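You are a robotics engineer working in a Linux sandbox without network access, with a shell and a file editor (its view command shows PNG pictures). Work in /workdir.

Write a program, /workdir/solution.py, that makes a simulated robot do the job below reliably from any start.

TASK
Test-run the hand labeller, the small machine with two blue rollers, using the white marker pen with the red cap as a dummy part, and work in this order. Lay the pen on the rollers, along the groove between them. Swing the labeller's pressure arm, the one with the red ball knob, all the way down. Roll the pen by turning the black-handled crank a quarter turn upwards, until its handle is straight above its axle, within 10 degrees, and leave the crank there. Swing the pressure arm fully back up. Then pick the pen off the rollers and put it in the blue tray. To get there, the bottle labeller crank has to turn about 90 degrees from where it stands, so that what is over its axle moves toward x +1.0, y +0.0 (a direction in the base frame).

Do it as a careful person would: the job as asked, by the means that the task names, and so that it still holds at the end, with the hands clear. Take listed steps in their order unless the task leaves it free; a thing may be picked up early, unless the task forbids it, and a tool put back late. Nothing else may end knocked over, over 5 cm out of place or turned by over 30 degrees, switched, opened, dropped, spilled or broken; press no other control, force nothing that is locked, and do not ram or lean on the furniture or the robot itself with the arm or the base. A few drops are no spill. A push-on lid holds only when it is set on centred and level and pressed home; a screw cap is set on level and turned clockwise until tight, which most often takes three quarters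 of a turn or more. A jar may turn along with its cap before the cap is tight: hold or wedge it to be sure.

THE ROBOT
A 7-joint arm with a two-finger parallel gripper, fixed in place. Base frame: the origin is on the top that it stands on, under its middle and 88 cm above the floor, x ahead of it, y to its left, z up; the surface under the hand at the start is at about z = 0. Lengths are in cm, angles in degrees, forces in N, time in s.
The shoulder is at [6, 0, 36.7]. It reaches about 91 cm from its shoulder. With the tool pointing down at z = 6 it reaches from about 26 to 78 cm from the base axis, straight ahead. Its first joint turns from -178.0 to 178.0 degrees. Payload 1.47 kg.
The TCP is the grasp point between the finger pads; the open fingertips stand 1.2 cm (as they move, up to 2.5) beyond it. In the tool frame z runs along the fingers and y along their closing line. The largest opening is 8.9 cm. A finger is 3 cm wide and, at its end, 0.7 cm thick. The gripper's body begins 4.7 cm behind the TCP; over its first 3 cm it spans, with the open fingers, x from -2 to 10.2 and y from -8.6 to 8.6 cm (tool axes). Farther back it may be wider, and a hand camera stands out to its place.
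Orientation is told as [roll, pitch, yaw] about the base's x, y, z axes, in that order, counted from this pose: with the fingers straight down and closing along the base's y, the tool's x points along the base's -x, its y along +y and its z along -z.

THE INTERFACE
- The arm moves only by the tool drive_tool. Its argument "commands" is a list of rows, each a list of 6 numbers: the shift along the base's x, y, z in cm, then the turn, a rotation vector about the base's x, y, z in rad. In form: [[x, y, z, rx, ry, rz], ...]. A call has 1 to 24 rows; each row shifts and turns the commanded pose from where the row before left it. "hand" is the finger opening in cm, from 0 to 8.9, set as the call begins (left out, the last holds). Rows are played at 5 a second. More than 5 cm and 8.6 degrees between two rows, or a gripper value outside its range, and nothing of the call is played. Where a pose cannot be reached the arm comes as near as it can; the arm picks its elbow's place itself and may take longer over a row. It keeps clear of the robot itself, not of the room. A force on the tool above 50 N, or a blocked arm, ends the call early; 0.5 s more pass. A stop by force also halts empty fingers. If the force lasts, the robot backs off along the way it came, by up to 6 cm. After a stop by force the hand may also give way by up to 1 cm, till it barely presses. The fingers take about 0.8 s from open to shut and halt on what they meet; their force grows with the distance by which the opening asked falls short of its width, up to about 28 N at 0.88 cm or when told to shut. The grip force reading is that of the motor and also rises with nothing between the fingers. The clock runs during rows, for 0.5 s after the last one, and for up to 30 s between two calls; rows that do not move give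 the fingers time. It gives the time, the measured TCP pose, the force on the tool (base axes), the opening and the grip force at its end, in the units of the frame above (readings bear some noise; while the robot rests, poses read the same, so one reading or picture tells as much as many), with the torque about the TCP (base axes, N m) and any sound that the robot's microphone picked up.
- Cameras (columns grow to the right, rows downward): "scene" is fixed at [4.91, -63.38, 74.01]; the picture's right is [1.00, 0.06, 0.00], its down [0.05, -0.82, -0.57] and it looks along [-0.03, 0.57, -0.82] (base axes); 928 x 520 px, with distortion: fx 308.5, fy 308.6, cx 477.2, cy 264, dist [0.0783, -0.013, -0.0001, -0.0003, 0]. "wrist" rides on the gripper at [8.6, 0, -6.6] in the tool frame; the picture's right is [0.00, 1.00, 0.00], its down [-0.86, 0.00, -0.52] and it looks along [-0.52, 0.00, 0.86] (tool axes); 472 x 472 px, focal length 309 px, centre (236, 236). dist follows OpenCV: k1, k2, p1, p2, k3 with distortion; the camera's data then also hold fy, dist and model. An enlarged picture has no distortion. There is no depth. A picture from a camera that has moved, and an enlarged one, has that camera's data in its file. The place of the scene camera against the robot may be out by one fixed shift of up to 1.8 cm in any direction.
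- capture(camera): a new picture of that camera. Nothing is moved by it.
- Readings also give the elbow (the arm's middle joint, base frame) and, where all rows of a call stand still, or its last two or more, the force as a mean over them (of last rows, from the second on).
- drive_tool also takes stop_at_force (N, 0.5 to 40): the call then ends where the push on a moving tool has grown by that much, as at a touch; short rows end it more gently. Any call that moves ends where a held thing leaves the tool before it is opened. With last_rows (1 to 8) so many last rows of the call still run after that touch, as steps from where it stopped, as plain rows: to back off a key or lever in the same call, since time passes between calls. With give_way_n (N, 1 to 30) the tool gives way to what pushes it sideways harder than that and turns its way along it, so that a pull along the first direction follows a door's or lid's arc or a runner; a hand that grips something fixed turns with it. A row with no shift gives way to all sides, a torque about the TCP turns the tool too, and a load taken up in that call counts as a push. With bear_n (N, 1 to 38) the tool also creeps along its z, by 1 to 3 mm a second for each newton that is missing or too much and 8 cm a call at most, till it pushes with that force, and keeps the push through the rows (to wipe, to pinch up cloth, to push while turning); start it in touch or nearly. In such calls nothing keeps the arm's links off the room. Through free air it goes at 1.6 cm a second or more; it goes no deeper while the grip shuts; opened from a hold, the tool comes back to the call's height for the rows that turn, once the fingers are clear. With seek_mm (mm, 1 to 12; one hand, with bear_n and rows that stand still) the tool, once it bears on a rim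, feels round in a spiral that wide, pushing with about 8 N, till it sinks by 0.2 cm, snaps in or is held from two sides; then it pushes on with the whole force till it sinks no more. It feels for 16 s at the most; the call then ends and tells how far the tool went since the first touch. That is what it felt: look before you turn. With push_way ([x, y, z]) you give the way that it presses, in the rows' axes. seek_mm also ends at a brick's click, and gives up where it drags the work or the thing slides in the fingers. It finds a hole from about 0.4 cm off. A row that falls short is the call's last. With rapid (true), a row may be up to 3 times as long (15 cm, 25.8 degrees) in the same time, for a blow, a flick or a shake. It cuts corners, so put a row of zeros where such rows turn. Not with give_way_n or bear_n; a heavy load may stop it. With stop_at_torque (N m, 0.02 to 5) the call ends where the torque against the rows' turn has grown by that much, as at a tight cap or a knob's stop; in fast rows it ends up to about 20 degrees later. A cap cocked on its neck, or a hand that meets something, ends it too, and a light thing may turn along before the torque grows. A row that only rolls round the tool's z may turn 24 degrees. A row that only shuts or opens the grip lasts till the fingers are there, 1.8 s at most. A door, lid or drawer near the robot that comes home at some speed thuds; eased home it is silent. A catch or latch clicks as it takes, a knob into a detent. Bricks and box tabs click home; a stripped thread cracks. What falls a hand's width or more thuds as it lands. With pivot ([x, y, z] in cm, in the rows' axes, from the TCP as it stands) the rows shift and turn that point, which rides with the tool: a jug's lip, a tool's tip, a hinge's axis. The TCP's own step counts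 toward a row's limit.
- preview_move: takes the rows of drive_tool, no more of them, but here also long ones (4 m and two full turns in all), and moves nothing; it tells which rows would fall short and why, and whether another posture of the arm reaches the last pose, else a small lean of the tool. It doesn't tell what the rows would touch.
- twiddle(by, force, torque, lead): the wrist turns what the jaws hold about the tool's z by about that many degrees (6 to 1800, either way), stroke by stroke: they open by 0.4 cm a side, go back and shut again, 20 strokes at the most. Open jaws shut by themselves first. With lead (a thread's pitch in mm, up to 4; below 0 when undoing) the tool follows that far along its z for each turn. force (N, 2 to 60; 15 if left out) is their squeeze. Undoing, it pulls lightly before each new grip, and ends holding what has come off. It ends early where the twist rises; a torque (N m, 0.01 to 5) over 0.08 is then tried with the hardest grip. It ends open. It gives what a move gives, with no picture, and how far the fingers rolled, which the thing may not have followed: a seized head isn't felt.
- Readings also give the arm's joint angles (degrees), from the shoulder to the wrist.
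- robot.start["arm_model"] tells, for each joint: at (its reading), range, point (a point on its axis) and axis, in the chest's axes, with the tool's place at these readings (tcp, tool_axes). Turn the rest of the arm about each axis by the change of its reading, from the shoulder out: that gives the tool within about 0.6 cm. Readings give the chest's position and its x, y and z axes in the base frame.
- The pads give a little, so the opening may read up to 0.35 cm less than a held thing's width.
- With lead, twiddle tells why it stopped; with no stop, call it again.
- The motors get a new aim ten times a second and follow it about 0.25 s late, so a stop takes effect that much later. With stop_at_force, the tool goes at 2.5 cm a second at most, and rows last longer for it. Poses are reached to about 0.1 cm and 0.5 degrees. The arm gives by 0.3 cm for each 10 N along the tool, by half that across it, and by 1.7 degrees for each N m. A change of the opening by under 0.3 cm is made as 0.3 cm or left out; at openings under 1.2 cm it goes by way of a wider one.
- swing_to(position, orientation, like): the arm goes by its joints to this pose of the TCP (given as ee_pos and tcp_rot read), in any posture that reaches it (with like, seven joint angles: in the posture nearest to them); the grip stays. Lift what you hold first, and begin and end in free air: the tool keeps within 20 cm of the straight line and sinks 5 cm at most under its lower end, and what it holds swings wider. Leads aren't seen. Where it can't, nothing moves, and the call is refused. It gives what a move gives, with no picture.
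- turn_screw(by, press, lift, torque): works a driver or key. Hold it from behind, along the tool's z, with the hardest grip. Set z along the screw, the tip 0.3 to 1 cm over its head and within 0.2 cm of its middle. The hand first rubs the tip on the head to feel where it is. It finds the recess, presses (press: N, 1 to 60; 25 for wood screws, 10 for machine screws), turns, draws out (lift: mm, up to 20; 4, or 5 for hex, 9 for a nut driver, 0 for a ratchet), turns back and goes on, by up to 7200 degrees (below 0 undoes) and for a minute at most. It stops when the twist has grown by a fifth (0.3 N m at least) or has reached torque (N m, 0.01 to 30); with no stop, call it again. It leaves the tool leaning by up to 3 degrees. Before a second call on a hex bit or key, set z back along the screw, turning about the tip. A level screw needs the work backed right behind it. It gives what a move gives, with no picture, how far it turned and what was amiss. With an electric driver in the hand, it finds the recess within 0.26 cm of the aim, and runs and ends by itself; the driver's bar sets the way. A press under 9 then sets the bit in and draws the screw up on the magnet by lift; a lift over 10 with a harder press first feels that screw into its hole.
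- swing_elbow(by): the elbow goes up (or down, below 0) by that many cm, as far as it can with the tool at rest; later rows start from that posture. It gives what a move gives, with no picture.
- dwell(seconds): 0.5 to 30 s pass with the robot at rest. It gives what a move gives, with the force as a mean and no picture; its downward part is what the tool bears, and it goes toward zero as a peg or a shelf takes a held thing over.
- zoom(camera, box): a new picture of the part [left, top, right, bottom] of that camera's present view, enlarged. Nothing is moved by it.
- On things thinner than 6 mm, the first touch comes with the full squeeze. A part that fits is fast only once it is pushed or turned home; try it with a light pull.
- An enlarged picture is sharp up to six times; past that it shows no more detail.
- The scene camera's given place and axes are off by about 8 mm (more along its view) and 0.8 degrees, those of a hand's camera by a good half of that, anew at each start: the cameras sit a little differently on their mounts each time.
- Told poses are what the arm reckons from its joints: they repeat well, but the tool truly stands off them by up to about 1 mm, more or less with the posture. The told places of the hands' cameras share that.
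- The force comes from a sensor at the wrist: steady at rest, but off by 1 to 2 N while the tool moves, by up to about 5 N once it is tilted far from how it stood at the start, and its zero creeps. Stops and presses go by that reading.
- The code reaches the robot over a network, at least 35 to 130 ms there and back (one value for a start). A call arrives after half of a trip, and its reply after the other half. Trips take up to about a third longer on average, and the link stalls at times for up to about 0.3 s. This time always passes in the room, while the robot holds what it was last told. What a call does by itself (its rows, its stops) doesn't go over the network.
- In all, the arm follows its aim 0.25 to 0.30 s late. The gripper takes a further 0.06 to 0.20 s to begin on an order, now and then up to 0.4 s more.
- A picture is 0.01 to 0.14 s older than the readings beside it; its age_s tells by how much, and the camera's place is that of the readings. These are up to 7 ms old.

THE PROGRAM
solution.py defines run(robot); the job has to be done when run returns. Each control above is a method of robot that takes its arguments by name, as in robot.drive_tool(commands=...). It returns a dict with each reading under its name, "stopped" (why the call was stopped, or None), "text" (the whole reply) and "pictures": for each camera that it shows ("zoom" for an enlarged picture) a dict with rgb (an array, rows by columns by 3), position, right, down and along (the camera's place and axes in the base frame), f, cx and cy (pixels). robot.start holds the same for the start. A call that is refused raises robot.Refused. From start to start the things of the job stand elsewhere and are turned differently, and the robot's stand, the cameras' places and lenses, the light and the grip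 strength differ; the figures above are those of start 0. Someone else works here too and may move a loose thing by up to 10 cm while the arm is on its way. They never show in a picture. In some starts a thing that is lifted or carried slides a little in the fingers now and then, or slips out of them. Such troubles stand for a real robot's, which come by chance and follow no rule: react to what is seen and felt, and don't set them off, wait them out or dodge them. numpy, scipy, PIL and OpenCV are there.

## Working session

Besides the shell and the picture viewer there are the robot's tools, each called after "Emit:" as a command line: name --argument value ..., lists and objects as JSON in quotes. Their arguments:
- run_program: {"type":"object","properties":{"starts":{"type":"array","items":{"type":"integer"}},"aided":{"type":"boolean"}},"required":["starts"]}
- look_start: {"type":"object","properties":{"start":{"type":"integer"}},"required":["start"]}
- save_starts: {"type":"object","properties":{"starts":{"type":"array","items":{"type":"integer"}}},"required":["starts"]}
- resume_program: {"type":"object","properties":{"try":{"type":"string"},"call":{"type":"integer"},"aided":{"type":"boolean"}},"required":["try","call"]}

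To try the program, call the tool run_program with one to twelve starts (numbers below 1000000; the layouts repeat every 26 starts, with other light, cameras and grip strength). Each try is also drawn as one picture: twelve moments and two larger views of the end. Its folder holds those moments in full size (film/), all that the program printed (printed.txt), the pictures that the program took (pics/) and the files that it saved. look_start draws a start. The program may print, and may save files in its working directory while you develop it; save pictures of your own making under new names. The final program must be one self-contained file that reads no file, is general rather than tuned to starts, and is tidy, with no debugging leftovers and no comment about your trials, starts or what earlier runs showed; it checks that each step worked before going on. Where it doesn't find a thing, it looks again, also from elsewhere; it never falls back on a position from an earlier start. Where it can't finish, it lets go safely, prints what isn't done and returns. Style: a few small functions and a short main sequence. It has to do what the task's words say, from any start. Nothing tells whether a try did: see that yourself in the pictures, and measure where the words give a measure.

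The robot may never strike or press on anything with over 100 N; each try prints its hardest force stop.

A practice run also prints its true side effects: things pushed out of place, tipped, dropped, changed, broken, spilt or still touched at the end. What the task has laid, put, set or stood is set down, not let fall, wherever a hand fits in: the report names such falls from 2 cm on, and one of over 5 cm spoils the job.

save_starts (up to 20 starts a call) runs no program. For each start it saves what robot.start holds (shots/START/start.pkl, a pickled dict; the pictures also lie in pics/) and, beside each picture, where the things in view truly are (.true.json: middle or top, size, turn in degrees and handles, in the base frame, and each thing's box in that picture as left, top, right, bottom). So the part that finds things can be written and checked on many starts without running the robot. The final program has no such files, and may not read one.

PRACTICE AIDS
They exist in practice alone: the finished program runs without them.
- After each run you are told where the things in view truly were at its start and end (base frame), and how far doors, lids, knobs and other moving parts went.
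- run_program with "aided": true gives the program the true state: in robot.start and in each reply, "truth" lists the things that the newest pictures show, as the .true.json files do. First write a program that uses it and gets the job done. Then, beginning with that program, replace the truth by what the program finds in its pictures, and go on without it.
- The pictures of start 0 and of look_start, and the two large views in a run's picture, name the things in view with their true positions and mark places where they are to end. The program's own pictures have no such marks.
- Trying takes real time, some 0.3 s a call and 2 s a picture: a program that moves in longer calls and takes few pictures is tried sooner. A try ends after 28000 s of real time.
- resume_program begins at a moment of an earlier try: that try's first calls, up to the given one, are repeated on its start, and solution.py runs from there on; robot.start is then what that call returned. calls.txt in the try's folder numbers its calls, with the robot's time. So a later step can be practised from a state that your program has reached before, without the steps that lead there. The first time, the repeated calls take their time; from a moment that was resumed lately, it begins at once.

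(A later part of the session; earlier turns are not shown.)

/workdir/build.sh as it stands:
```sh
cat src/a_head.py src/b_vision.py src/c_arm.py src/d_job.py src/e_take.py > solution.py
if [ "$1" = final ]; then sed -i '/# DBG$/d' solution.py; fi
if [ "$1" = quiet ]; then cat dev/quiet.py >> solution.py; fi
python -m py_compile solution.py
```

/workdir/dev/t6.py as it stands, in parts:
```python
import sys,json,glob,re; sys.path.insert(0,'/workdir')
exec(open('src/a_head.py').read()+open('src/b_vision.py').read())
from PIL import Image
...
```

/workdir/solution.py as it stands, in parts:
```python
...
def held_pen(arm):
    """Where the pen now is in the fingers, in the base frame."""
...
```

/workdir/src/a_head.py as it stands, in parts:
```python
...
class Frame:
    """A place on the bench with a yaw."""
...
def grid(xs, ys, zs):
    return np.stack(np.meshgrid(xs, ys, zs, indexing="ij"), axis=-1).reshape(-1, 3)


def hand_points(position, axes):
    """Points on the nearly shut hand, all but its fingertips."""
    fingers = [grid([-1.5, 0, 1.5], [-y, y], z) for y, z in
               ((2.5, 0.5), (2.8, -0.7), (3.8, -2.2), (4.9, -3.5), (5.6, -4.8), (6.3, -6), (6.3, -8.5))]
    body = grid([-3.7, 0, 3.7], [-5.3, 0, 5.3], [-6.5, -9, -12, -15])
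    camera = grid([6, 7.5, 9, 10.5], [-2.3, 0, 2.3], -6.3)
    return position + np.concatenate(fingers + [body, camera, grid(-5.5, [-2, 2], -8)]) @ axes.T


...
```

```bash
cd /workdir && cat src/b_vision.py
```

```text
# ---------------------------------------------------------------- pictures

class View:
    """A white-balanced picture and its camera, corrected by `mount` (shift, then turn)."""

    def __init__(self, picture, mount=np.zeros(6), past_pen=False):
        self.past_pen = past_pen
        self.told = np.array(picture["position"]), np.stack(
            [picture["right"], picture["down"], picture["along"]], axis=1)
        self.focal, self.middle = picture["f"], np.array([picture["cx"], picture["cy"]]) - 0.5
        self.lens = picture.get("dist", np.zeros(2))[:2]
        self.remount(mount)
        rgb = cv2.GaussianBlur(picture["rgb"].astype(np.float32) / 255, (0, 0), 0.6)
        high, low = rgb.max(axis=2), rgb.min(axis=2)
        grey = rgb[(high - low < 0.3 * high) & (high > 0.2) & (high < 0.96)]
        if len(grey) > 500:
            rgb /= np.median(grey / grey.mean(axis=1, keepdims=True), axis=0)
        self.hue, self.saturation, self.value = cv2.split(cv2.cvtColor(rgb, cv2.COLOR_RGB2HSV))

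    def remount(self, mount):
        position, axes = self.told
        self.position = position + axes @ mount[:3]
        self.axes = axes @ Rotation.from_rotvec(mount[3:], degrees=True).as_matrix()

    def mask(self, colour):
        hue_fits = (self.hue - colour[0]) % 360 < colour[1] - colour[0]
        return (hue_fits & (self.saturation > 0.33) & (self.value > 0.1)).astype(np.uint8)

    def rays(self, pixels):
        flat = (pixels - self.middle) / self.focal
        return unit(np.c_[flat, np.ones(len(flat))] @ self.axes.T)

    def sample(self, image, points):
        """The image's values where the points show, NaN where they are out of view."""
        local = (points - self.position) @ self.axes
        flat = local[..., :2] / np.maximum(local[..., 2:], 0.01)
        square = (flat ** 2).sum(axis=-1, keepdims=True)
        bent = flat * (1 + self.lens[0] * square + self.lens[1] * square ** 2)
        column, row = np.moveaxis(np.rint(bent * self.focal + self.middle), -1, 0)
        seen = (square[..., 0] < 4.5) & (column >= 0) & (row >= 0)
        seen &= (column < image.shape[1]) & (row < image.shape[0])
        values = np.full(seen.shape, np.nan)
        values[seen] = image[row[seen].astype(int), column[seen].astype(int)]
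        return values

    def outline(self, colour, near, radius):
        """Pixels on the edge of that colour, within `radius` of the point `near`."""
        mask = cv2.morphologyEx(self.mask(colour), cv2.MORPH_OPEN, np.ones((3, 3), np.uint8))
        contours, _ = cv2.findContours(mask, cv2.RETR_EXTERNAL, cv2.CHAIN_APPROX_NONE)
        pixels = np.concatenate([np.zeros((0, 1, 2)), *contours])[:, 0]
        inside = ((pixels > 1) & (pixels < np.array(mask.shape[::-1]) - 2)).all(axis=1)
        away = np.linalg.norm(np.cross(self.rays(pixels), near - self.position), axis=1)
        return pixels[inside & (away < radius)]


def patches(view, mask, height, smallest, largest):
    """Middles of the mask's patches of that area (cm2) on a level plane round the robot."""
    cell, line = 0.4, np.arange(-100, 100, 0.4)
    plane = view.sample(mask, grid(line + SHOULDER[0], line, height)) > 0
    plane = cv2.morphologyEx(plane.reshape(len(line), -1).astype(np.uint8), cv2.MORPH_CLOSE,
                             np.ones((5, 5), np.uint8))
    _, _, stats, middles = cv2.connectedComponentsWithStats(plane)
    return [middle[::-1] * cell + line[0] + SHOULDER[:2]
            for area, middle in zip(stats[1:, cv2.CC_STAT_AREA] * cell ** 2, middles[1:])
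            if smallest < area < largest]


def best_match(view, marks, around, span, step, yaws):
    """The score and frame at which the marks (image, points, weight) agree best with the view."""
    line = np.arange(-span, span + step / 2, step)
    places = grid(around[0] + line, around[1] + line, 0)
    scores = np.zeros((len(yaws), len(places)))
    for row, yaw in zip(scores, yaws):
        for image, points, weight in marks:
            values = view.sample(image, places[:, None] + points @ turn(UP, yaw).T)
            row += weight * np.nan_to_num(values).mean(axis=1)
    best_yaw, best_place = np.unravel_index(scores.argmax(), scores.shape)
    return scores.max(), Frame(*places[best_place, :2], yaws[best_yaw])


def soft(mask, sigma=1.0):
    return cv2.GaussianBlur(mask.astype(np.float32), (0, 0), sigma)


def halo(mask, pixels):
    """1 on the mask, fading within some pixels of it."""
    return np.exp(-np.minimum(cv2.distanceTransform(1 - mask, cv2.DIST_L2, 3) / pixels, 5) ** 2)


def roller_marks(view):
    blue, along = soft(view.mask(ROLLER_BLUE)), np.linspace(-6, 6, 7)
    rollers = grid([-2.5, -1.7, 1.7, 2.5], along, ROLLER_Z + 0.3)
    around = np.r_[grid([-2, 2], [-8.5, 8.5], ROLLER_Z), grid([-5.5, 5.5], [-4, 0, 4], ROLLER_Z)]
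    return [(blue, rollers, 1.0), (blue, around, -1.0), (blue, grid(0, along, ROLLER_Z), -0.1)]


def spot_labeller(view):
    """Rough frames of a pair of blue rollers with a red knob behind it, the likeliest first."""
    marks = roller_marks(view) + [(halo(view.mask(RED), 4), knob_at(LEVER_UP)[None], 0.5)]
    found = [best_match(view, marks, middle, 4, 0.8, np.arange(0, 360, 4))
             for middle in patches(view, view.mask(ROLLER_BLUE), ROLLER_Z, 25, 260)]
    print("labeller scores", [round(float(s), 2) for s, _ in found])  # DBG
    return [frame for score, frame in sorted(found, key=lambda f: -f[0]) if score > 1.02]


def spot_tray(view, least=0.4):
    """Frames of blue rectangles of the tray's size of which at least that share shows, the likeliest first."""
    mask = view.mask(TRAY_BLUE)
    if view.past_pen:
        mask = cv2.morphologyEx(mask, cv2.MORPH_CLOSE, np.ones((1, HELD_PEN_PIXELS), np.uint8))
    blue = soft(mask, 2)
    inside = grid(np.linspace(-10, 10, 7), np.linspace(-7.5, 7.5, 5), TRAY_RIM)
    around = np.r_[grid([-13.5, 13.5], [-8, -4, 0, 4, 8], TRAY_RIM),
                   grid([-10, -5, 0, 5, 10], [-11, 11], TRAY_RIM)]
    marks = [(blue, inside, 1.0), (blue, around, -1.0)]
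    found = [best_match(view, marks, middle, 7, 0.7, np.arange(0, 180, 5))
             for middle in patches(view, mask, TRAY_RIM, 150, 800)]
    print("tray scores", [round(float(s), 2) for s, _ in found])  # DBG
    return [frame for score, frame in sorted(found, key=lambda f: -f[0]) if score > least]


def spot_pen(view):
    """Level pens on the bench or as high as the rollers, told by cap and plug, the likeliest first."""
    red, found = view.mask(RED), []
    for height in (PEN_RADIUS, PEN_ON_ROLLERS):
        beside = np.r_[grid([-6, -3, 0, 3, 6], [-2.5, 2.5], height), grid([-8, -4.5, 1, 8], 0, height)]
        marks = [(soft(red), grid(np.linspace(2.5, 6.1, 5), [-0.4, 0.4], height), 1.0),
                 (soft(red), beside, -2.0), (halo(red, 1.5), grid(-6.35, 0, height), 0.5)]
        for middle in patches(view, red, height, 3, 30):
            score, frame = best_match(view, marks, middle, 6, 0.4, np.arange(0, 360, 4))
            found.append((score, Pen(frame.point(height * UP), frame.axes[:, 0])))
    print("pen scores", [(round(float(s), 2), float(p.centre[2])) for s, p in found if s > 1])  # DBG
    return [pen for score, pen in sorted(found, key=lambda f: -f[0]) if score > 1.1]


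def miss_cylinder(view, rays, start, end, radius):
    """How far each ray passes outside a cylinder's coat, or its end face at `end`; below 0 inside."""
    axis, offset = unit(end - start), view.position - start
    cosine = rays @ axis
    across = rays - cosine[:, None] * axis
    sine = np.linalg.norm(across, axis=1)
    sideways = np.abs(np.cross(across, axis) @ offset) / sine
    along = offset @ axis - cosine * (across @ offset) / sine ** 2
    slant = cosine / sine * np.sqrt(np.maximum(radius ** 2 - sideways ** 2, 0))
    beyond = np.maximum(slant - along, along - np.abs(slant) - np.linalg.norm(end - start))
    return np.maximum(sideways - radius, beyond * sine)


def fit_edges(misses, spread):
    """Offsets of about `spread` that bring the edges onto a model, and the share that fits."""
    def residuals(x, scale):
        miss = misses(x * spread) / scale
        return np.r_[miss / np.sqrt(1 + miss ** 2), x]

    x = np.zeros(len(spread))
    for scale in (0.6, 0.25, 0.1):
        x = least_squares(residuals, x, args=(scale,), max_nfev=25).x
    left = np.abs(misses(x * spread))
    return x * spread, (left < 0.15).sum() / max(len(left), 100)


def fit_labeller(views, frame):
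    """The labeller's frame and the wrist camera's mounting error from views of the rollers."""
    edges = [view.outline(ROLLER_BLUE, frame.point(GROOVE), 9) for view in views]

    def moved(x):
        return Frame(*(frame.origin[:2] + x[:2]), frame.yaw + x[2])

    def misses(x):
        rollers = [moved(x).point(grid(u, [-ROLLER_END - x[3], ROLLER_END + x[3]], ROLLER_Z))
                   for u in (-ROLLER_U, ROLLER_U)]
        result = []
        for view, pixels in zip(views, edges):
            view.remount(x[5:])
            rays = view.rays(pixels)
            result.append(np.minimum(*[miss_cylinder(view, rays, *ends, ROLLER_RADIUS + x[4])
                                       for ends in rollers]))
        return np.concatenate(result)

    x, share = fit_edges(misses, np.r_[2, 2, 5, 0.03, 0.03, [0.3] * 3, [0.2] * 3])
    print("fit labeller", moved(x).origin.round(2), round(moved(x).yaw, 2), x[3:].round(2), round(share, 2))  # DBG
    return (moved(x), x[5:]) if share > 0.55 else (None, None)


def fit_pen(view, pen):
    """The pen near a guess, from the outlines of its cap and plug; None if it isn't there."""
    edges = [view.rays(view.outline(RED, pen.centre + np.mean(part) * pen.axis, radius))
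             for part, radius in ((CAP, 4.2), (PLUG, 3.0))]
    side = unit(np.cross(UP, pen.axis))

    def moved(x):
        return Pen(pen.centre + x[:3], unit(pen.axis + x[3] * side + x[4] * UP))

    def misses(x):
        centre, axis = moved(x)
        return np.concatenate([miss_cylinder(view, rays, *(centre + np.outer(part, axis)), RED_RADIUS)
                               for rays, part in zip(edges, (CAP, PLUG))])

    if min(map(len, edges)) < 15:
        return None
    x, share = fit_edges(misses, np.array([1, 1, 0.3, 0.2, 0.05]))
    if share > 0.5: print("fit", moved(x).centre.round(1), round(share, 2))  # DBG
    return moved(x) if share > 0.5 else None


def clutter(view, pen):
    """An image that is high near the outlines of all things but the pen and the half-open fingers."""
    shade = cv2.GaussianBlur(np.clip(view.value * 255, 0, 255).astype(np.uint8), (0, 0), 1.5)
    edges = cv2.Canny(shade, 28, 70) > 0
    pixels = np.argwhere(edges)[:, ::-1]
    right, down = ((pixels - view.middle) / view.focal).T
    ends = pen.centre + np.outer([-PEN_END, PEN_END], pen.axis)
    edges[edges] = (miss_cylinder(view, view.rays(pixels), *ends, PEN_RADIUS) > 1) & (
        (down < 0.05) | (np.abs(right) > 0.22 + 1.1 * down))
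    return halo(edges.astype(np.uint8), 14)


def lever_angle(view, labeller):
    """The pressure arm's angle, from where the red knob shows on its arc; None if unseen."""
    angles = np.arange(LEVER_UP - 10, LEVER_DOWN + 10, 0.5)
    knobs = labeller.point([knob_at(angle) for angle in angles])
    rays = view.rays(view.outline(RED, labeller.point(knob_at(LEVER_DOWN / 2)), 11))
    misses = np.linalg.norm(np.cross(rays[:, None], knobs - view.position), axis=2) - KNOB_RADIUS
    votes = np.exp(-(misses / 0.2) ** 2).sum(axis=0)
    girth = 2 * np.pi * KNOB_RADIUS * view.focal / np.linalg.norm(knobs - view.position, axis=1)
    print("lever", angles[votes.argmax()], round((votes / girth).max(), 2))  # DBG
    return angles[votes.argmax()] if (votes / girth).max() > 0.25 else None


def crank_angle(view, labeller, expected):
    """The crank's angle above level, from where its black handle stands out; None if unseen."""
    angles = np.arange(-25, 125, 1.0)
    grips = labeller.point([handle_at(angle) + grid(0, [-0.8, -0.3, 0.2], 0) for angle in angles])
    sideways = unit(np.cross(labeller.axes[:, 1], grips - view.position))

    def shade(*offsets):
        return np.mean([view.sample(view.value, grips + offset * sideways) for offset in offsets], axis=(0, 2))

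    outside = np.minimum(shade(-1.2, -1.35), shade(1.2, 1.35))
    contrast = np.nan_to_num(1 - shade(-1.0, -0.85, -0.4, 0.4, 0.85, 1.0) / (outside + 0.01))
    best = np.argmax(np.convolve(contrast, np.ones(3) / 3, "same") - 0.01 * np.minimum(abs(angles - expected), 10))
    print("crank", angles[best], contrast[best].round(2))  # DBG
    return angles[best] if contrast[best] > 0.22 else None
```

```bash
cd /workdir && cat src/c_arm.py src/d_job.py
```

```text
# ---------------------------------------------------------------- the arm

class Arm:
    """The robot with its latest readings, the pose last asked of it and the pen it holds, in tool axes."""

    def __init__(self, robot):
        self.robot, self.mount, self.held = robot, np.zeros(6), None
        self.read(robot.start)
        self.aim = self.position, self.axes

    def read(self, reply):
        self.position = np.array(reply["ee_pos"], float)
        self.axes = Rotation.from_euler("xyz", reply["tcp_rot"], degrees=True).as_matrix() @ tool(180)
        self.force, self.gap, self.joints = np.array(reply["ft_force"]), reply["finger_gap"], reply["joint angles"]
        self.torque = np.array(reply["wrist_torque"])  # DBG
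        self.reply = reply  # DBG

    def look(self, camera="wrist"):
        picture = self.robot.capture(camera=camera)["pictures"][camera]
        return View(picture, self.mount, past_pen=self.held is not None) if camera == "wrist" else View(picture)

    def corner(self, across=0.0):
        """Where the pads' lowest corner is, `across` along the closing line."""
        return self.position + self.axes @ [-PAD_HALF_WIDTH, across, FINGERTIP]

    def grip(self, opening):
        self.read(self.robot.drive_tool(commands=[[0] * 6] * 2, hand=opening))

    def pinch(self, pen):
        """Shut the fingers on that pen; whether they have it."""
        self.grip(0)
        if 1.35 < self.gap < 2.15:
            self.held = Pen((pen.centre - self.position) @ self.axes, pen.axis @ self.axes)
        return self.held is not None

    def release(self):
        self.held = None
        self.grip(2.7)

    def follow(self, poses, step=4.0, degrees=7.5, pressing=False, **options):
        """Drive through the poses; False if a touch (stop_at_force) ended the move.

        While `pressing` the arm is bent, so rows count from its aim instead of from its pose.
        """
        position, axes = self.aim if pressing else (self.position, self.axes)
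        rows = []
        for next_position, next_axes in poses:
            shift = next_position - position
            twist = Rotation.from_matrix(next_axes @ axes.T).as_rotvec()
            count = int(max(np.linalg.norm(shift) / step, np.degrees(np.linalg.norm(twist)) / degrees)) + 1
            rows += [(np.r_[shift, twist] / count).tolist()] * count
            position, axes = next_position, next_axes
        rows.append([0] * 6)
        self.aim = position, axes
        for first in range(0, len(rows), 24):
            reply = self.robot.drive_tool(commands=rows[first:first + 24], **options)
            self.read(reply)
            if reply["stopped"] or "out of reach" in reply["text"]:
                print("   stop:", (reply["stopped"] or "")[:45] or reply["text"][:300], self.position, self.force)  # DBG
                self.aim = self.position, self.axes
                if "left the tool" in (reply["stopped"] or ""):
                    self.held = None
                    raise Dropped("what was held left the fingers")
                if reply["stopped"] and "stop_at_force" in options:
                    return False
                raise Trouble(reply["stopped"]) if reply["stopped"] else OutOfReach("a pose is out of reach")
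        return True

    def move(self, position, axes=None, **options):
        return self.follow([(position, self.axes if axes is None else axes)], **options)

    def swing(self, azimuth, axes, posture=ELBOW_UP):
        """Rise clear of the machines, and there turn the tool and take a known posture in small swings."""
        position = from_polar(np.r_[SWING_RADIUS, azimuth, SWING_HEIGHT, 0, 0, 0, 0])[0]
        with suppress(OutOfReach):
            self.move(position)
        goal = to_polar(position, axes)
        like = posture + [azimuth, 0, 0, 0, 0, 0, -goal[3]]
        print("swing from", self.joints, self.position)  # DBG
        for polar, joints in zip(np.linspace(self.polar(), goal, 4)[1:], np.linspace(self.joints, like, 4)[1:]):
            position, axes = from_polar(polar)
            angles = Rotation.from_matrix(axes @ tool(180).T).as_euler("xyz", degrees=True)
            with suppress(self.robot.Refused):
                reply = self.robot.swing_to(position=position.tolist(), orientation=angles.tolist(),
                                            like=joints.tolist())
                self.read(reply)
                print("  swing", reply["time"], self.joints, reply["stopped"])  # DBG
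                if reply["stopped"]:
                    raise Trouble(reply["stopped"])

    def polar(self):
        polar = to_polar(self.position, self.axes)
        if abs(polar[3]) > 150 and polar[3] * self.joints[6] > 0:
            polar[3] -= 360 * np.sign(polar[3])
        return polar

    def sweep(self, stations, **options):
        """Drive round the base through polar stations, elbow up; unwind the joints if one runs out."""
        if 55 < abs(self.joints[2]) < 100:
            before = self.joints[:3]  # DBG
            with suppress(self.robot.Refused):
                self.read(self.robot.swing_elbow(by=15))
            print("elbow", before, self.joints[:3])  # DBG
        try:
            self.follow(polar_path([self.polar(), *stations]), **options)
        except OutOfReach:
            print("unwind", self.joints)  # DBG
            self.swing(self.polar()[1], tool(self.polar()[1], 20))
            self.follow(polar_path([self.polar(), *stations]), **options)

    def travel(self, position, axes, **options):
        self.sweep([to_polar(position, axes)], **options)

    def via_hub(self, goal, **options):
        """Draw in, swing round high and close to the base, and reach out to the polar `goal`."""
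        hubs = [np.r_[HUB_RADIUS, polar[1], HUB_HEIGHT, polar[3], 0, 0, 0] for polar in (self.polar(), goal)]
        self.sweep(hubs + [goal], **options)

    def approach(self, position, axes, **options):
        """Go to a pose in free air: straight on if it is near, else by way of the hub."""
        if np.linalg.norm(position - self.position) < 32:
            self.travel(position, axes, **options)
        else:
            self.via_hub(to_polar(position, axes), **options)


def survey(arm, poses=()):
    """Pictures from where the arm is, from the poses given, then from all round the base."""
    yield arm.look()
    yield arm.look("scene")
    for pose in poses:
        arm.approach(*pose)
        yield arm.look()
    _, azimuth, _, spin = arm.polar()[:4]
    ring = sorted(range(-105, 106, 30), key=lambda a: abs(a - azimuth))
    for (spin, lean), azimuth in product([(np.copysign(155, spin), 0), (0, 40)], ring):
        position = from_polar(np.r_[HUB_RADIUS + lean / 4, azimuth, HUB_HEIGHT, 0, 0, 0, 0])[0]
        with suppress(Trouble):
            arm.via_hub(to_polar(position, tool(azimuth + spin, lean)))
        yield arm.look()
        yield arm.look("scene")


# ---------------------------------------------------------------- finding things

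def in_the_open(labeller, point, front=-15):
    """Whether the point is on the free part of the bench, before the row of machines."""
    return labeller.local(point)[0] < front and 22 < np.hypot(*(point - SHOULDER)[:2]) < 88


def far_side(labeller):
    """The heading along the rollers that points away from the robot."""
    return labeller.yaw - np.copysign(90, labeller.local(SHOULDER)[1])


def measure_labeller(arm, labeller):
    """Look at the rollers from three sides, which also calibrates the wrist camera."""
    sideways = turn(labeller.axes[:, 1], -15) @ tool(far_side(labeller), 12)
    views = []
    for axes in (tool(labeller.yaw + 180, -15), sideways, tool(labeller.yaw, 40)):
        pose = viewpoint(labeller.point(GROOVE), axes, 30)
        if not views:
            arm.via_hub(np.r_[HUB_RADIUS, labeller.azimuth, HUB_HEIGHT, arm.polar()[3], 0, 0, 0], hand=6)
            arm.swing(labeller.azimuth, pose[1])
        arm.travel(*pose)
        views.append(arm.look())
        print("view", arm.reply["joint angles"], arm.reply["elbow"])  # DBG
        if len(views) == 1:
            yaws = labeller.yaw + np.arange(-14, 15, 2)
            _, labeller = best_match(views[0], roller_marks(views[0]), labeller.origin, 6, 0.5, yaws)
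        labeller, mount = fit_labeller(views, labeller)
        if labeller is None:
            return None
    arm.mount = mount
    return labeller


def find_labeller(arm):
    for view in survey(arm):
        for rough in spot_labeller(view)[:1]:
            labeller = measure_labeller(arm, rough)
            if labeller:
                return labeller
    raise Trouble("the labeller was not found")


def find_tray(arm, labeller):
    for view in survey(arm):
        for rough in [tray for tray in spot_tray(view) if in_the_open(labeller, tray.origin)][:1]:
            arm.via_hub(to_polar(*viewpoint(rough.point(TRAY_RIM * UP), tool(rough.azimuth, 35), 45)))
            for tray in spot_tray(arm.look(), least=0.85):
                if np.linalg.norm(tray.origin - rough.origin) < 16:
                    return tray
    raise Trouble("the tray was not found")


def by_the_rollers(labeller, point):
    return np.all(np.abs(labeller.local(point)[:2]) < [7, 9])


def likely_pens(view, labeller):
    """The pens in the view that lie before the machines, or on or under the rollers."""
    return [pen for pen in spot_pen(view) if by_the_rollers(labeller, pen.centre)
            or pen.centre[2] < TRAY_RIM and in_the_open(labeller, pen.centre, front=-4)]


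def find_pen(arm, labeller):
    """Spot the pen, then measure it from close by; the pen and that view."""
    from_above = turn(labeller.axes[:, 1], -12) @ tool(far_side(labeller), 15)
    from_front = viewpoint(labeller.point([-4, 0, PEN_ON_PLATE]), tool(labeller.yaw + 180, -35), 30)
    for view in survey(arm, [viewpoint(labeller.point([-14, 0, 0]), from_above, 42), from_front]):
        for guess in likely_pens(view, labeller)[:1]:
            hidden = by_the_rollers(labeller, guess.centre) and guess.centre[2] < ROLLER_Z
            arm.approach(*(from_front if hidden else viewpoint(guess.centre, from_above, 32)), hand=3)
            close = arm.look()
            for pen in likely_pens(close, labeller):
                pen = fit_pen(close, pen)
                if pen:
                    return pen, close
    raise Trouble("the pen was not found within reach")


def lies_at(pen, labeller, place):
    near = np.all(np.abs(labeller.local(pen.centre) - place) < [0.7, 0.8, 0.8])
    return near and abs(pen.axis @ labeller.axes[:, 1]) > np.cos(np.radians(7))


def pen_lying_at(view, labeller, place):
    """The pen, if it lies along the rollers at that place of the labeller, either way round."""
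    for way in (1, -1):
        pen = fit_pen(view, Pen(labeller.point(place), way * labeller.axes[:, 1]))
        if pen and lies_at(pen, labeller, place):
            return pen
    return None


# ---------------------------------------------------------------- taking the pen

def corner_pose(point, axes, across=0.0):
    """The pose that puts the pads' lowest corner, `across` along the closing line, at `point`."""
    return point - axes @ [-PAD_HALF_WIDTH, across, FINGERTIP], axes


def pinch_pose(centre, axes):
    """The pose that has a level pen with this centre just within the pads' lowest corner."""
    along = unit(np.cross(UP, axes[:, 1]) * np.sign(np.cross(UP, axes[:, 1]) @ axes[:, 0]))
    down = np.cross(along, axes[:, 1])
    return corner_pose(centre + (0.65 - 0.9 * abs(axes[2, 1])) * down - along, axes)


def groove_lean(labeller, least):
    """The smallest lean along the rollers at which the groove is in reach."""
    for lean in range(least, 41, 2):
        if reachable(*pinch_pose(labeller.point(GROOVE), tool(far_side(labeller), lean))):
            return lean
    raise Trouble("the rollers are out of reach")


def held_pen(arm):
    """Where the pen now is in the fingers, in the base frame."""
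    pen = fit_pen(arm.look(), Pen(arm.position + arm.axes @ arm.held.centre, arm.axes @ arm.held.axis))
    if arm.gap < 1.0:
        arm.held = None
        raise Dropped("the pen is not in the fingers")
    if pen:
        arm.held = Pen((pen.centre - arm.position) @ arm.axes, pen.axis @ arm.axes)
    print("in hand", arm.held.centre.round(2), arm.held.axis.round(3))  # DBG
    return Pen(arm.position + arm.axes @ arm.held.centre, arm.axes @ arm.held.axis)


def pen_points(pen):
    return pen.centre + np.outer(np.linspace(-PEN_END, PEN_END, 7), pen.axis)


def before_rollers(labeller, axes, height=11.5):
    """A pose in front of the rollers, from which the hand gets in under the pressure arm."""
    return pinch_pose(labeller.point([-9, 0, height]), axes)


def back_out(arm, labeller, height):
    """Leave the rollers to the front, then rise."""
    front = arm.position - labeller.axes[:, 0] * max(0, labeller.local(arm.position)[0] + 8)
    arm.follow([(front, arm.axes), (np.r_[front[:2], max(front[2], height)], arm.axes)], step=2.5)


def grasp_pose(pen, lean, camera_at_cap, roll, shift):
    """A pinch on the lying pen, rolled about it and shifted along it."""
    azimuth = bearing(pen.centre - SHOULDER)
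    centre = pen.centre if pen.centre[2] > 1.2 else np.r_[pen.centre[:2], PEN_RADIUS]
    heading = azimuth + np.clip(wrap(bearing(pen.axis) + 180 * (not camera_at_cap) - azimuth), -168, 168)
    return pinch_pose(centre + shift * pen.axis, turn(turn(UP, heading) @ U, roll) @ tool(heading, lean))


def plan_grasp(pen, view, labeller, solids, leans, failed):
    """The plainest grasp in reach that keeps off the solids (frame, boxes) and whatever else the view shows.

    If it can, it holds the pen so that the cap will point away from the crank.
    """
    crowding, costs = clutter(view, pen), {}
    for lean, at_cap, roll, shift in product(leans, (True, False), range(-24, 25, 4), (0, -1.5, 1.5, -3, 3, -4.5)):
        position, axes = grasp_pose(pen, lean, at_cap, roll, shift)
        hand = hand_points(position, axes)
        path = np.concatenate([hand - back * axes[:, 2] for back in range(0, 12, 2)])
        low = hand[(hand[:, 2] < 10.5) & (labeller.local(hand)[:, 0] < -21)]
        if reachable(position, axes, 1.0) and not any(frame.meets(boxes, path) for frame, boxes in solids):
            costs[lean, at_cap, roll, shift] = (
                2 * lean + abs(roll) + 2 * abs(shift) + 9 * (at_cap != (far_side(labeller) > labeller.yaw))
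                + 4 * np.nansum(view.sample(crowding, low))
                + 30 * sum(np.linalg.norm(position - 7 * axes[:, 2] - place) < 2 for place in failed))
    print("plan", [(k[1:], round(costs[k])) for k in sorted(costs, key=costs.get)[:2]])  # DBG
    return min(costs, key=costs.get, default=None)


def pick_up(arm, labeller, pen, grasp):
    """Come down on the pen, looking again on the way; pinch and lift it unless it has gone or the hand is held up."""
    position, axes = grasp_pose(pen, *grasp)
    above = position - 13 * axes[:, 2]
    arm.sweep([to_polar(above + 3 * UP, axes), to_polar(above, axes)], hand=3)
    for back in (3, 0):
        seen = fit_pen(arm.look(), pen)
        if seen is None or np.linalg.norm(seen.centre - pen.centre) > 2 or seen.axis @ pen.axis < 0.95:
            break
        position, axes = grasp_pose(seen, *grasp)
        goal = position - back * axes[:, 2]
        if not arm.move(goal, axes, step=0.5, stop_at_force=5) and np.linalg.norm(arm.position - goal) > 0.7:
            break
    else:
        if arm.pinch(seen):
            print("grasp", (arm.position - position).round(2), arm.gap, arm.force)  # DBG
            if labeller.meets(MACHINE, pen_points(seen) + 4 * UP, 1.5):
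                arm.move(arm.position + labeller.axes @ [-7, 0, 0.7], step=1)
            arm.move(arm.position + max(3, 11.5 - pen.centre[2]) * unit(UP - axes[:, 2]), step=2)
            return
        arm.grip(3)
    arm.move(above)


def tips_pose(labeller, u, z, tilt, ahead=0.0):
    """The pose, tilted to the front, whose fingertips are at u and z, `ahead` of their middle."""
    lean = groove_lean(labeller, least=0)
    upright = tool(far_side(labeller), lean)
    v = -upright[:, 0] @ labeller.axes[:, 1] * (0.5 if lean else PAD_HALF_WIDTH)
    across = -np.copysign(ahead, upright[:, 1] @ labeller.axes[:, 0])
    return corner_pose(labeller.point([u, v, z]), turn(labeller.axes[:, 1], -tilt) @ upright, across)


def roll_out(arm, labeller):
    """Lead the pen over the idle roller with the front fingertip, pressing it towards that roller's axle."""
    opening, radius = 1.9, 2.65
    arm.move(*tips_pose(labeller, -0.85, 8.4, 5, opening / 2), step=1, hand=opening)
    path = [(-0.85, 7.6, 5), (-0.85, 7.05, 5)] + [
        (ROLLER_U - radius * np.cos(np.radians(angle)), ROLLER_Z + radius * np.sin(np.radians(angle)), angle / 4.4)
        for angle in range(23, 104, 4)]
    arm.follow([tips_pose(labeller, *place, opening / 2) for place in path], step=0.3, pressing=True)


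def take_off_rollers(arm, labeller):
    """The groove is too deep for the pads, so roll the pen up against the peel plate and pinch it there."""
    above, height = tips_pose(labeller, 2.1, 9.7, 22), 7.7
    arm.travel(*before_rollers(labeller, above[1]), hand=4)
    for _ in range(10):
        arm.move(*above, step=2, hand=4)
        view = arm.look()
        pen = pen_lying_at(view, labeller, LEDGE)
        if pen:
            arm.move(*tips_pose(labeller, 2.55, height, 17), step=0.3, degrees=1, stop_at_force=6)
            print("ledge", labeller.local(arm.corner()).round(2), (arm.force @ labeller.axes).round(1))  # DBG
            pinched = arm.pinch(Pen(pen.centre + labeller.axes @ [-0.8, 0, 0.3], pen.axis))
            if pinched and (arm.gap > 1.58 or height < 7.5):
                print("closed", arm.gap, (arm.force @ labeller.axes).round(1))  # DBG
                arm.move(*tips_pose(labeller, 1.2, 9.6, 17), step=0.7)
                break
            print("shallow", arm.gap)  # DBG
            arm.release()
            height -= 0.12
        elif pen_lying_at(view, labeller, GROOVE):
            roll_out(arm, labeller)
            print("stroke")  # DBG
        else:
            break
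    back_out(arm, labeller, 17)


def rake_out(arm, labeller, centre):
    """Reach under the front roller with the lower finger, and roll the pen to the front with its back."""
    axes = turn(labeller.axes[:, 1], -62) @ tool(far_side(labeller))
    upward, inward = axes[:, 1] * np.sign(axes[2, 1]), axes[:, 2]
    u = labeller.local(centre)[0]
    rise, depth = np.clip(-0.47 * (u + 0.6), 0, 0.6), np.clip(-0.9 * (u + 0.85), -0.7, 1)
    over_pen = labeller.point([min(u, -0.6), 0, PEN_ON_PLATE]) + (6.1 + rise) * upward + axes @ [-3.8, 0, depth]
    arm.travel(over_pen - 9 * inward, axes, hand=8.9)
    print(arm.joints)  # DBG
    arm.move(over_pen, step=0.5, stop_at_force=4)
    print("rake", round(u, 2), ((arm.position - over_pen) @ axes).round(2))  # DBG
    arm.move(arm.position - 1.3 * upward, step=0.2, stop_at_force=4)
    print("rake", ((arm.position - over_pen) @ axes).round(2), arm.force @ axes)  # DBG
    start = arm.position - 0.25 * upward
    end = start - 7 * unit(inward + labeller.axes[:, 0])
    arm.follow([(start, axes), (end, axes), (end - 4 * inward + 7 * UP, axes)], step=1.2)


def fetch_pen(arm, labeller, solids, leans):
    """Find the pen wherever it lies and lift it, with the hand at one of those leans along it."""
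    failed = []
    for _ in range(10):
        pen, view = find_pen(arm, labeller)
        if lies_at(pen, labeller, GROOVE) or lies_at(pen, labeller, LEDGE):
            take_off_rollers(arm, labeller)
        elif grasp := plan_grasp(pen, view, labeller, solids, leans, failed):
            position, axes = grasp_pose(pen, *grasp)
            failed.append(position - 7 * axes[:, 2])
            pick_up(arm, labeller, pen, grasp)
        elif by_the_rollers(labeller, pen.centre) and pen.centre[2] < ROLLER_Z:
            sight = pen.centre - view.position
            rake_out(arm, labeller, pen.centre + sight * (PEN_ON_PLATE - pen.centre[2]) / sight[2])
        else:
            raise Trouble("the pen lies where the hand cannot get at it")
        if arm.held:
            return
    raise Trouble("the pen could not be picked up")


# ---------------------------------------------------------------- setting the pen down

def set_in_groove(arm, labeller):
    """Centre the held pen between the side plates, lower it to a touch and let go."""
    along = labeller.axes[:, 1]
    axes = turn(along, -3) @ tool(far_side(labeller), groove_lean(labeller, least=10))
    arm.travel(*before_rollers(labeller, axes))
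    arm.move(*pinch_pose(labeller.point([0, 0, 10]), axes), step=1)
    for nudge in (0, 0.25, -0.25, 0.5, -0.5):
        pen = held_pen(arm)
        levelling = Rotation.from_rotvec(np.cross(pen.axis, along) * np.sign(pen.axis @ along)).as_matrix()
        offset = levelling @ (arm.position - pen.centre)
        print("held", labeller.local(pen.centre).round(2), (pen.axis @ labeller.axes).round(3))  # DBG
        arm.move(labeller.point([0, nudge, 8.9]) + offset, levelling @ arm.axes, step=0.7, degrees=3)
        arm.move(labeller.point([0, nudge, 6.6]) + offset, step=0.2, stop_at_force=3.5)
        print("touch", labeller.local(arm.position - offset).round(2), arm.corner()[2].round(2), arm.force, arm.torque)  # DBG
        if min((arm.position - offset)[2] - 0.55, arm.corner()[2]) < 7.45:
            arm.release()
            arm.move(arm.position + 2 * UP, step=1)
            return
        arm.move(arm.position + 1.5 * UP, step=1)
    raise Trouble("the pen does not go in between the side plates")


def tray_pose(arm, tray):
    """The most upright pose that lays the held pen on the tray's floor, clear of the walls.

    The pen is level if reach allows, else its near end comes down first.
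    """
    centre, axis = arm.held
    lean, spin = np.degrees(np.arctan(axis[2] / axis[0])), arm.polar()[3]
    shifts = (-3, -1.5, 0, 1.5, 3)

    def cost(choice):
        new_spin, roll, x, y = choice
        askew = np.sin(np.radians(tray.azimuth + new_spin - tray.yaw))
        return abs(roll) + 2 * np.hypot(x, y) + abs(new_spin - spin) / 30 + 10 * askew ** 2

    choices = sorted(product(range(-140, 141, 10), range(-32, 33, 4), shifts, shifts), key=cost)
    for slope, (new_spin, roll, x, y) in product(range(0, 41, 8), choices):
        heading = tray.azimuth + new_spin
        axes = turn(turn(UP, heading) @ U, roll) @ tool(heading, lean + slope)
        pen = Pen(tray.point([x, y, PEN_RADIUS + 0.3 + PEN_END * abs(axes[2] @ axis)]), axes @ axis)
        position = pen.centre - axes @ centre
        if reachable(position, axes, 1.0) and not tray.meets(TRAY_WALLS, pen_points(pen), 2.2) \
                and not tray.meets(TRAY_WALLS, hand_points(position, axes), 1.2):
            print("tray plan", slope, new_spin, roll, x, y)  # DBG
            return position, axes
    raise Trouble("the tray is out of reach")


def carry_to_tray(arm, labeller, tray):
    """Carry the pen over the tray's last known place; the tray as it now stands."""
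    position, axes = tray_pose(arm, tray)
    for height in (16, 26):
        arm.travel(*leaned_out(axes, position + height * UP, np.zeros(3)))
        for camera in ("wrist", "scene"):
            for seen in spot_tray(arm.look(camera)):
                if np.linalg.norm(seen.origin - tray.origin) < 16:
                    print("tray seen", height, camera, (seen.origin - tray.origin).round(1))  # DBG
                    return seen
    return find_tray(arm, labeller)


def set_in_tray(arm, labeller, tray):
    """Carry the pen over, check that the tray still stands there, lower the pen to a touch and let go."""
    for _ in range(6):
        seen = carry_to_tray(arm, labeller, tray)
        if np.linalg.norm(seen.origin - tray.origin) < 2:
            held_pen(arm)
            position, axes = tray_pose(arm, tray)
            arm.travel(position + 8 * UP, axes)
            arm.move(position + 1.5 * UP, axes, step=2)
            arm.move(position - 1.0 * UP, axes, step=0.25, stop_at_force=3.5)
            print("tray touch", (arm.position - position).round(2), arm.force)  # DBG
            if arm.position[2] < position[2] + 1.4:
                arm.release()
                arm.move(*leaned_out(axes, position + 16 * UP, np.zeros(3)), step=2)
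                return tray
            arm.move(position + 16 * UP, step=2)
        tray = seen
    raise Trouble("the pen could not be set down in the tray")
```

```bash
cd /workdir && python - <<'E'
from dev.sub import sub
sub('src/a_head.py',
 ('''    """Points on the nearly shut hand, all but its fingertips."""
    fingers = [grid([-1.5, 0, 1.5], [-y, y], z) for y, z in
               ((2.5, 0.5), (2.8, -0.7), (3.8, -2.2), (4.9, -3.5), (5.6, -4.8), (6.3, -6), (6.3, -8.5))]
''','''    """Points on the nearly shut hand and between its fingers, all but at their tips."""
    outline = (0, 0.5), (1.2, 0.5), (2.5, 0.5), (2.8, -0.7), (3.8, -2.2), (4.9, -3.5), (5.6, -4.8), (6.3, -6), (6.3, -8.5)
    fingers = [grid([-1.5, 0, 1.5], [-y, y], z) for y, z in outline]
'''))
E
grep -n "outline = " src/a_head.py | awk '{print length($0)}'; cat dev/rim.py; cat dev/quiet.py
```

```text
126

def run(robot):
    arm = Arm(robot)
    labeller = find_labeller(arm)
    tray = find_tray(arm, labeller)
    rng = np.random.default_rng(int(abs(robot.start["ee_pos"][0]) * 100))
    try:
        fetch_pen(arm, labeller, [(labeller, MACHINE)], [groove_lean(labeller, 10)])
        arm.move(arm.position + 5 * UP)
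        off = turn(UP, tray.azimuth + 180 + rng.uniform(-100, 100)) @ [10, 0, 0]
        seen = set_in_tray(arm, labeller, Frame(*(tray.origin + off)[:2], tray.yaw + rng.uniform(-20, 20)))
        builtins.print("harness: moved tray found", (seen.origin - tray.origin).round(1))
        fetch_pen(arm, labeller, [(labeller, MACHINE), (tray, TRAY_WALLS)], [10, 22, 34])
        position, axes = tray_pose(arm, tray)
        toward = unit((labeller.point([-9, 0, 0]) - tray.origin) * [1, 1, 0])
        d = rng.uniform(4, 13)
        arm.travel(*leaned_out(axes, position + 16 * UP + d * toward, np.zeros(3)))
        arm.release()
        arm.grip(3)
        back_out(arm, labeller, 24)
        builtins.print("harness: let fall", round(d, 1), [tray.local(p.centre).round(1) for p in spot_pen(arm.look())][:2])
        fetch_pen(arm, labeller, [(labeller, MACHINE), (tray, TRAY_WALLS)], [10, 22, 34])
        set_in_tray(arm, labeller, tray)
        builtins.print("stowed")
    except Trouble as trouble:
        builtins.print("Stopped", trouble)
import builtins
_log = open("log.txt", "w")
def print(*a):
    builtins.print(*a, file=_log, flush=True)
    if str(a[0]).startswith(("Stopped", "stroke", "shallow", "rake", "closed")) or "left the tool" in str(a) or "left the t" in str(a) or "reach" in str(a): builtins.print(*a)
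```

```bash
cd /workdir && python - <<'E'
from dev.sub import sub
sub('src/a_head.py',
 ('''    outline = (0, 0.5), (1.2, 0.5), (2.5, 0.5), (2.8, -0.7), (3.8, -2.2), (4.9, -3.5), (5.6, -4.8), (6.3, -6), (6.3, -8.5)
''','''    outline = [(0, 0.5), (1.2, 0.5), (2.5, 0.5), (2.8, -0.7), (3.8, -2.2), (4.9, -3.5), (5.6, -4.8),
               (6.3, -6), (6.3, -8.5)]
'''))
sub('src/e_take.py',
 ('''        if np.linalg.norm(seen.origin - tray.origin) < 2:
            held_pen(arm)''','''        moved = np.linalg.norm(seen.origin - tray.origin)
        if moved < 2:
            held_pen(arm)'''),
 ('''        tray = seen
    raise''','''        tray = seen if moved > 4 else Frame(*(seen.origin + tray.origin)[:2] / 2, seen.yaw)
    raise'''))
E
sh build.sh quiet && cat dev/rim.py >> solution.py && echo ok
```

```text
okTraceback (most recent call last):
  File "<stdin>", line 7, in <module>
  File "/workdir/dev/sub.py", line 4, in sub
    assert s.count(a)==1,(f,a,s.count(a))
           ^^^^^^^^^^^^^
AssertionError: ('src/e_take.py', '        if np.linalg.norm(seen.origin - tray.origin) < 2:\n            held_pen(arm)', 0)
```

Emit:
run_program --starts '[4,8]'

```text
start 4: the program ran to its end; ended at 120 s after 74 calls; force stops 0; side effects: none; picture: runs/084_start4/film.png
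truly, at the start (base frame, cm): marker pen middle [32.6, -44.9, 0.9], turned 13.0 degrees; bottle labeller rollers top [57.0, -40.0, 6.7], turned -90.0 degrees; bottle labeller pressure arm middle [64.2, -40.0, 20.6], turned to -0.0 degrees (shut 0.0, open 85.0); bottle labeller crank middle [54.0, -43.8, 6.0], turned to 90.0 degrees (shut 0.0, open 360.0); catch tray middle [12.0, -65.6, 2.5], turned -179.0 degrees
truly, at the end (base frame, cm): marker pen middle [12.2, -65.8, 1.4], turned 5.0 degrees; bottle labeller rollers top [57.0, -40.0, 6.7], turned -90.0 degrees; bottle labeller pressure arm middle [64.2, -40.0, 20.6], turned to -0.0 degrees (shut 0.0, open 85.0); bottle labeller crank middle [54.0, -43.8, 6.0], turned to 90.0 degrees (shut 0.0, open 360.0); catch tray middle [12.4, -66.1, 2.5], turned 179.0 degrees; pill bottle middle [20.0, -39.0, 4.9], turned -40.0 degrees; record pad middle [22.5, -99.0, 0.5], turned -87.0 degrees; bottle cap middle [28.0, -30.0, 9.3], turned -61.0 degrees; sample dish middle [38.0, -93.0, 0.7], turned -90.0 degrees; pill bottle middle [28.0, -30.0, 4.9], turned -61.0 degrees
truly, parts that move: bottle labeller pressure arm turns from 0 (shut) to 85 (open) degrees: -0 at the start, -0 to -0 on the way, -0 at the end; bottle labeller crank turns from 0 (shut) to 360 (open) degrees: 90 at the start, 90 to 90 on the way, 90 at the end; vial crimper lever turns from 0 (shut) to 70 (open) degrees: -0 at the start, -0 to -0 on the way, -0 at the end; vial crimper ram slides from 0 (shut) to 45 (open) mm: -0 at the start, -0 to -0 on the way, -0 at the end; bottle labeller idle roller turns from 0 (shut) to 360 (open) degrees: 0 at the start, 0 to 0 on the way, 0 at the end; syrup filler stroke dial turns from 0 (shut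) to 180 (open) degrees: 90 at the start, 90 to 90 on the way, 90 at the end
harness: moved tray found [-0.4  0.5  0. ]
harness: let fall 9.6 [array([ 6. , -0.3,  0.9])]
stowed

start 8: the program ran to its end; ended at 121 s after 74 calls; force stops 0; side effects: none; picture: runs/084_start8/film.png
truly, at the start (base frame, cm): marker pen middle [62.4, 14.0, 0.9], turned -48.0 degrees; bottle labeller rollers top [82.7, 2.1, 6.7], turned -135.0 degrees; bottle labeller pressure arm middle [87.8, -3.0, 20.6], turned to -0.0 degrees (shut 0.0, open 85.0); bottle labeller crank middle [77.9, 1.6, 6.0], turned to 90.0 degrees (shut 0.0, open 360.0); catch tray middle [32.0, 16.1, 2.5], turned -68.0 degrees; pill bottle middle [57.3, 29.0, 4.9], turned -85.0 degrees
truly, at the end (base frame, cm): marker pen middle [31.8, 16.0, 1.2], turned 112.0 degrees; bottle labeller rollers top [82.7, 2.1, 6.7], turned -135.0 degrees; bottle labeller pressure arm middle [87.8, -3.0, 20.6], turned to -0.0 degrees (shut 0.0, open 85.0); bottle labeller crank middle [77.9, 1.6, 6.0], turned to 90.0 degrees (shut 0.0, open 360.0); catch tray middle [32.0, 16.0, 2.5], turned -68.0 degrees; pill bottle middle [57.3, 29.0, 4.9], turned -85.0 degrees; record pad middle [16.6, -15.2, 0.5], turned -132.0 degrees; bottle cap middle [69.3, 29.7, 9.3], turned -106.0 degrees; pill bottle middle [69.3, 29.7, 4.9], turned -106.0 degrees; sample dish middle [31.8, -21.9, 0.7], turned -135.0 degrees
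truly, parts that move: bottle labeller pressure arm turns from 0 (shut) to 85 (open) degrees: -0 at the start, -0 to -0 on the way, -0 at the end; bottle labeller crank turns from 0 (shut) to 360 (open) degrees: 90 at the start, 90 to 90 on the way, 90 at the end; thickness gauge plunger slides from 0 (shut) to 50 (open) mm: 49.9 at the start, 49.9 to 49.9 on the way, 49.9 at the end; syrup filler lever turns from 0 (shut) to 60 (open) degrees: -0 at the start, -0 to -0 on the way, -0 at the end; vial crimper lever turns from 0 (shut) to 70 (open) degrees: -0 at the start, -0 to -0 on the way, -0 at the end; bottle labeller idle roller turns from 0 (shut) to 360 (open) degrees: 0 at the start, 0 to 0 on the way, 0 at the end; vial crimper ram slides from 0 (shut) to 45 (open) mm: -0 at the start, -0 to -0 on the way, -0 at the end; syrup filler stroke dial turns from 0 (shut) to 180 (open) degrees: 90 at the start, 90 to 90 on the way, 90 at the end
harness: moved tray found [-0.5  1.   0. ]
harness: let fall 9.3 [array([ -9.2, -21. ,   0.9])]
stowed
```

```bash
cd /workdir && python - <<'E'
from dev.sub import sub
sub('src/d_job.py',
 ('''        if np.linalg.norm(seen.origin - tray.origin) < 2:
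            held_pen(arm)''','''        moved = np.linalg.norm(seen.origin - tray.origin)
        if moved < 2:
            held_pen(arm)'''),
 ('''        tray = seen
    raise''','''        tray = seen if moved > 4 else Frame(*(seen.origin + tray.origin)[:2] / 2, seen.yaw)
    raise'''))
E
sh build.sh final && grep -c DBG solution.py; awk 'length>120' solution.py; wc -l solution.py; grep -n "moved > 4" solution.py; grep -n "open(\|pickle\|truth" solution.py; python -m pyflakes solution.py 2>&1 | head; cp solution.py dev/v_085.py
```

```text
0
1060 solution.py
899:        tray = seen if moved > 4 else Frame(*(seen.origin + tray.origin)[:2] / 2, seen.yaw)
557:def in_the_open(labeller, point, front=-15):
599:        for rough in [tray for tray in spot_tray(view) if in_the_open(labeller, tray.origin)][:1]:
614:            or pen.centre[2] < TRAY_RIM and in_the_open(labeller, pen.centre, front=-4)]
python3.13: No module named pyflakes
```

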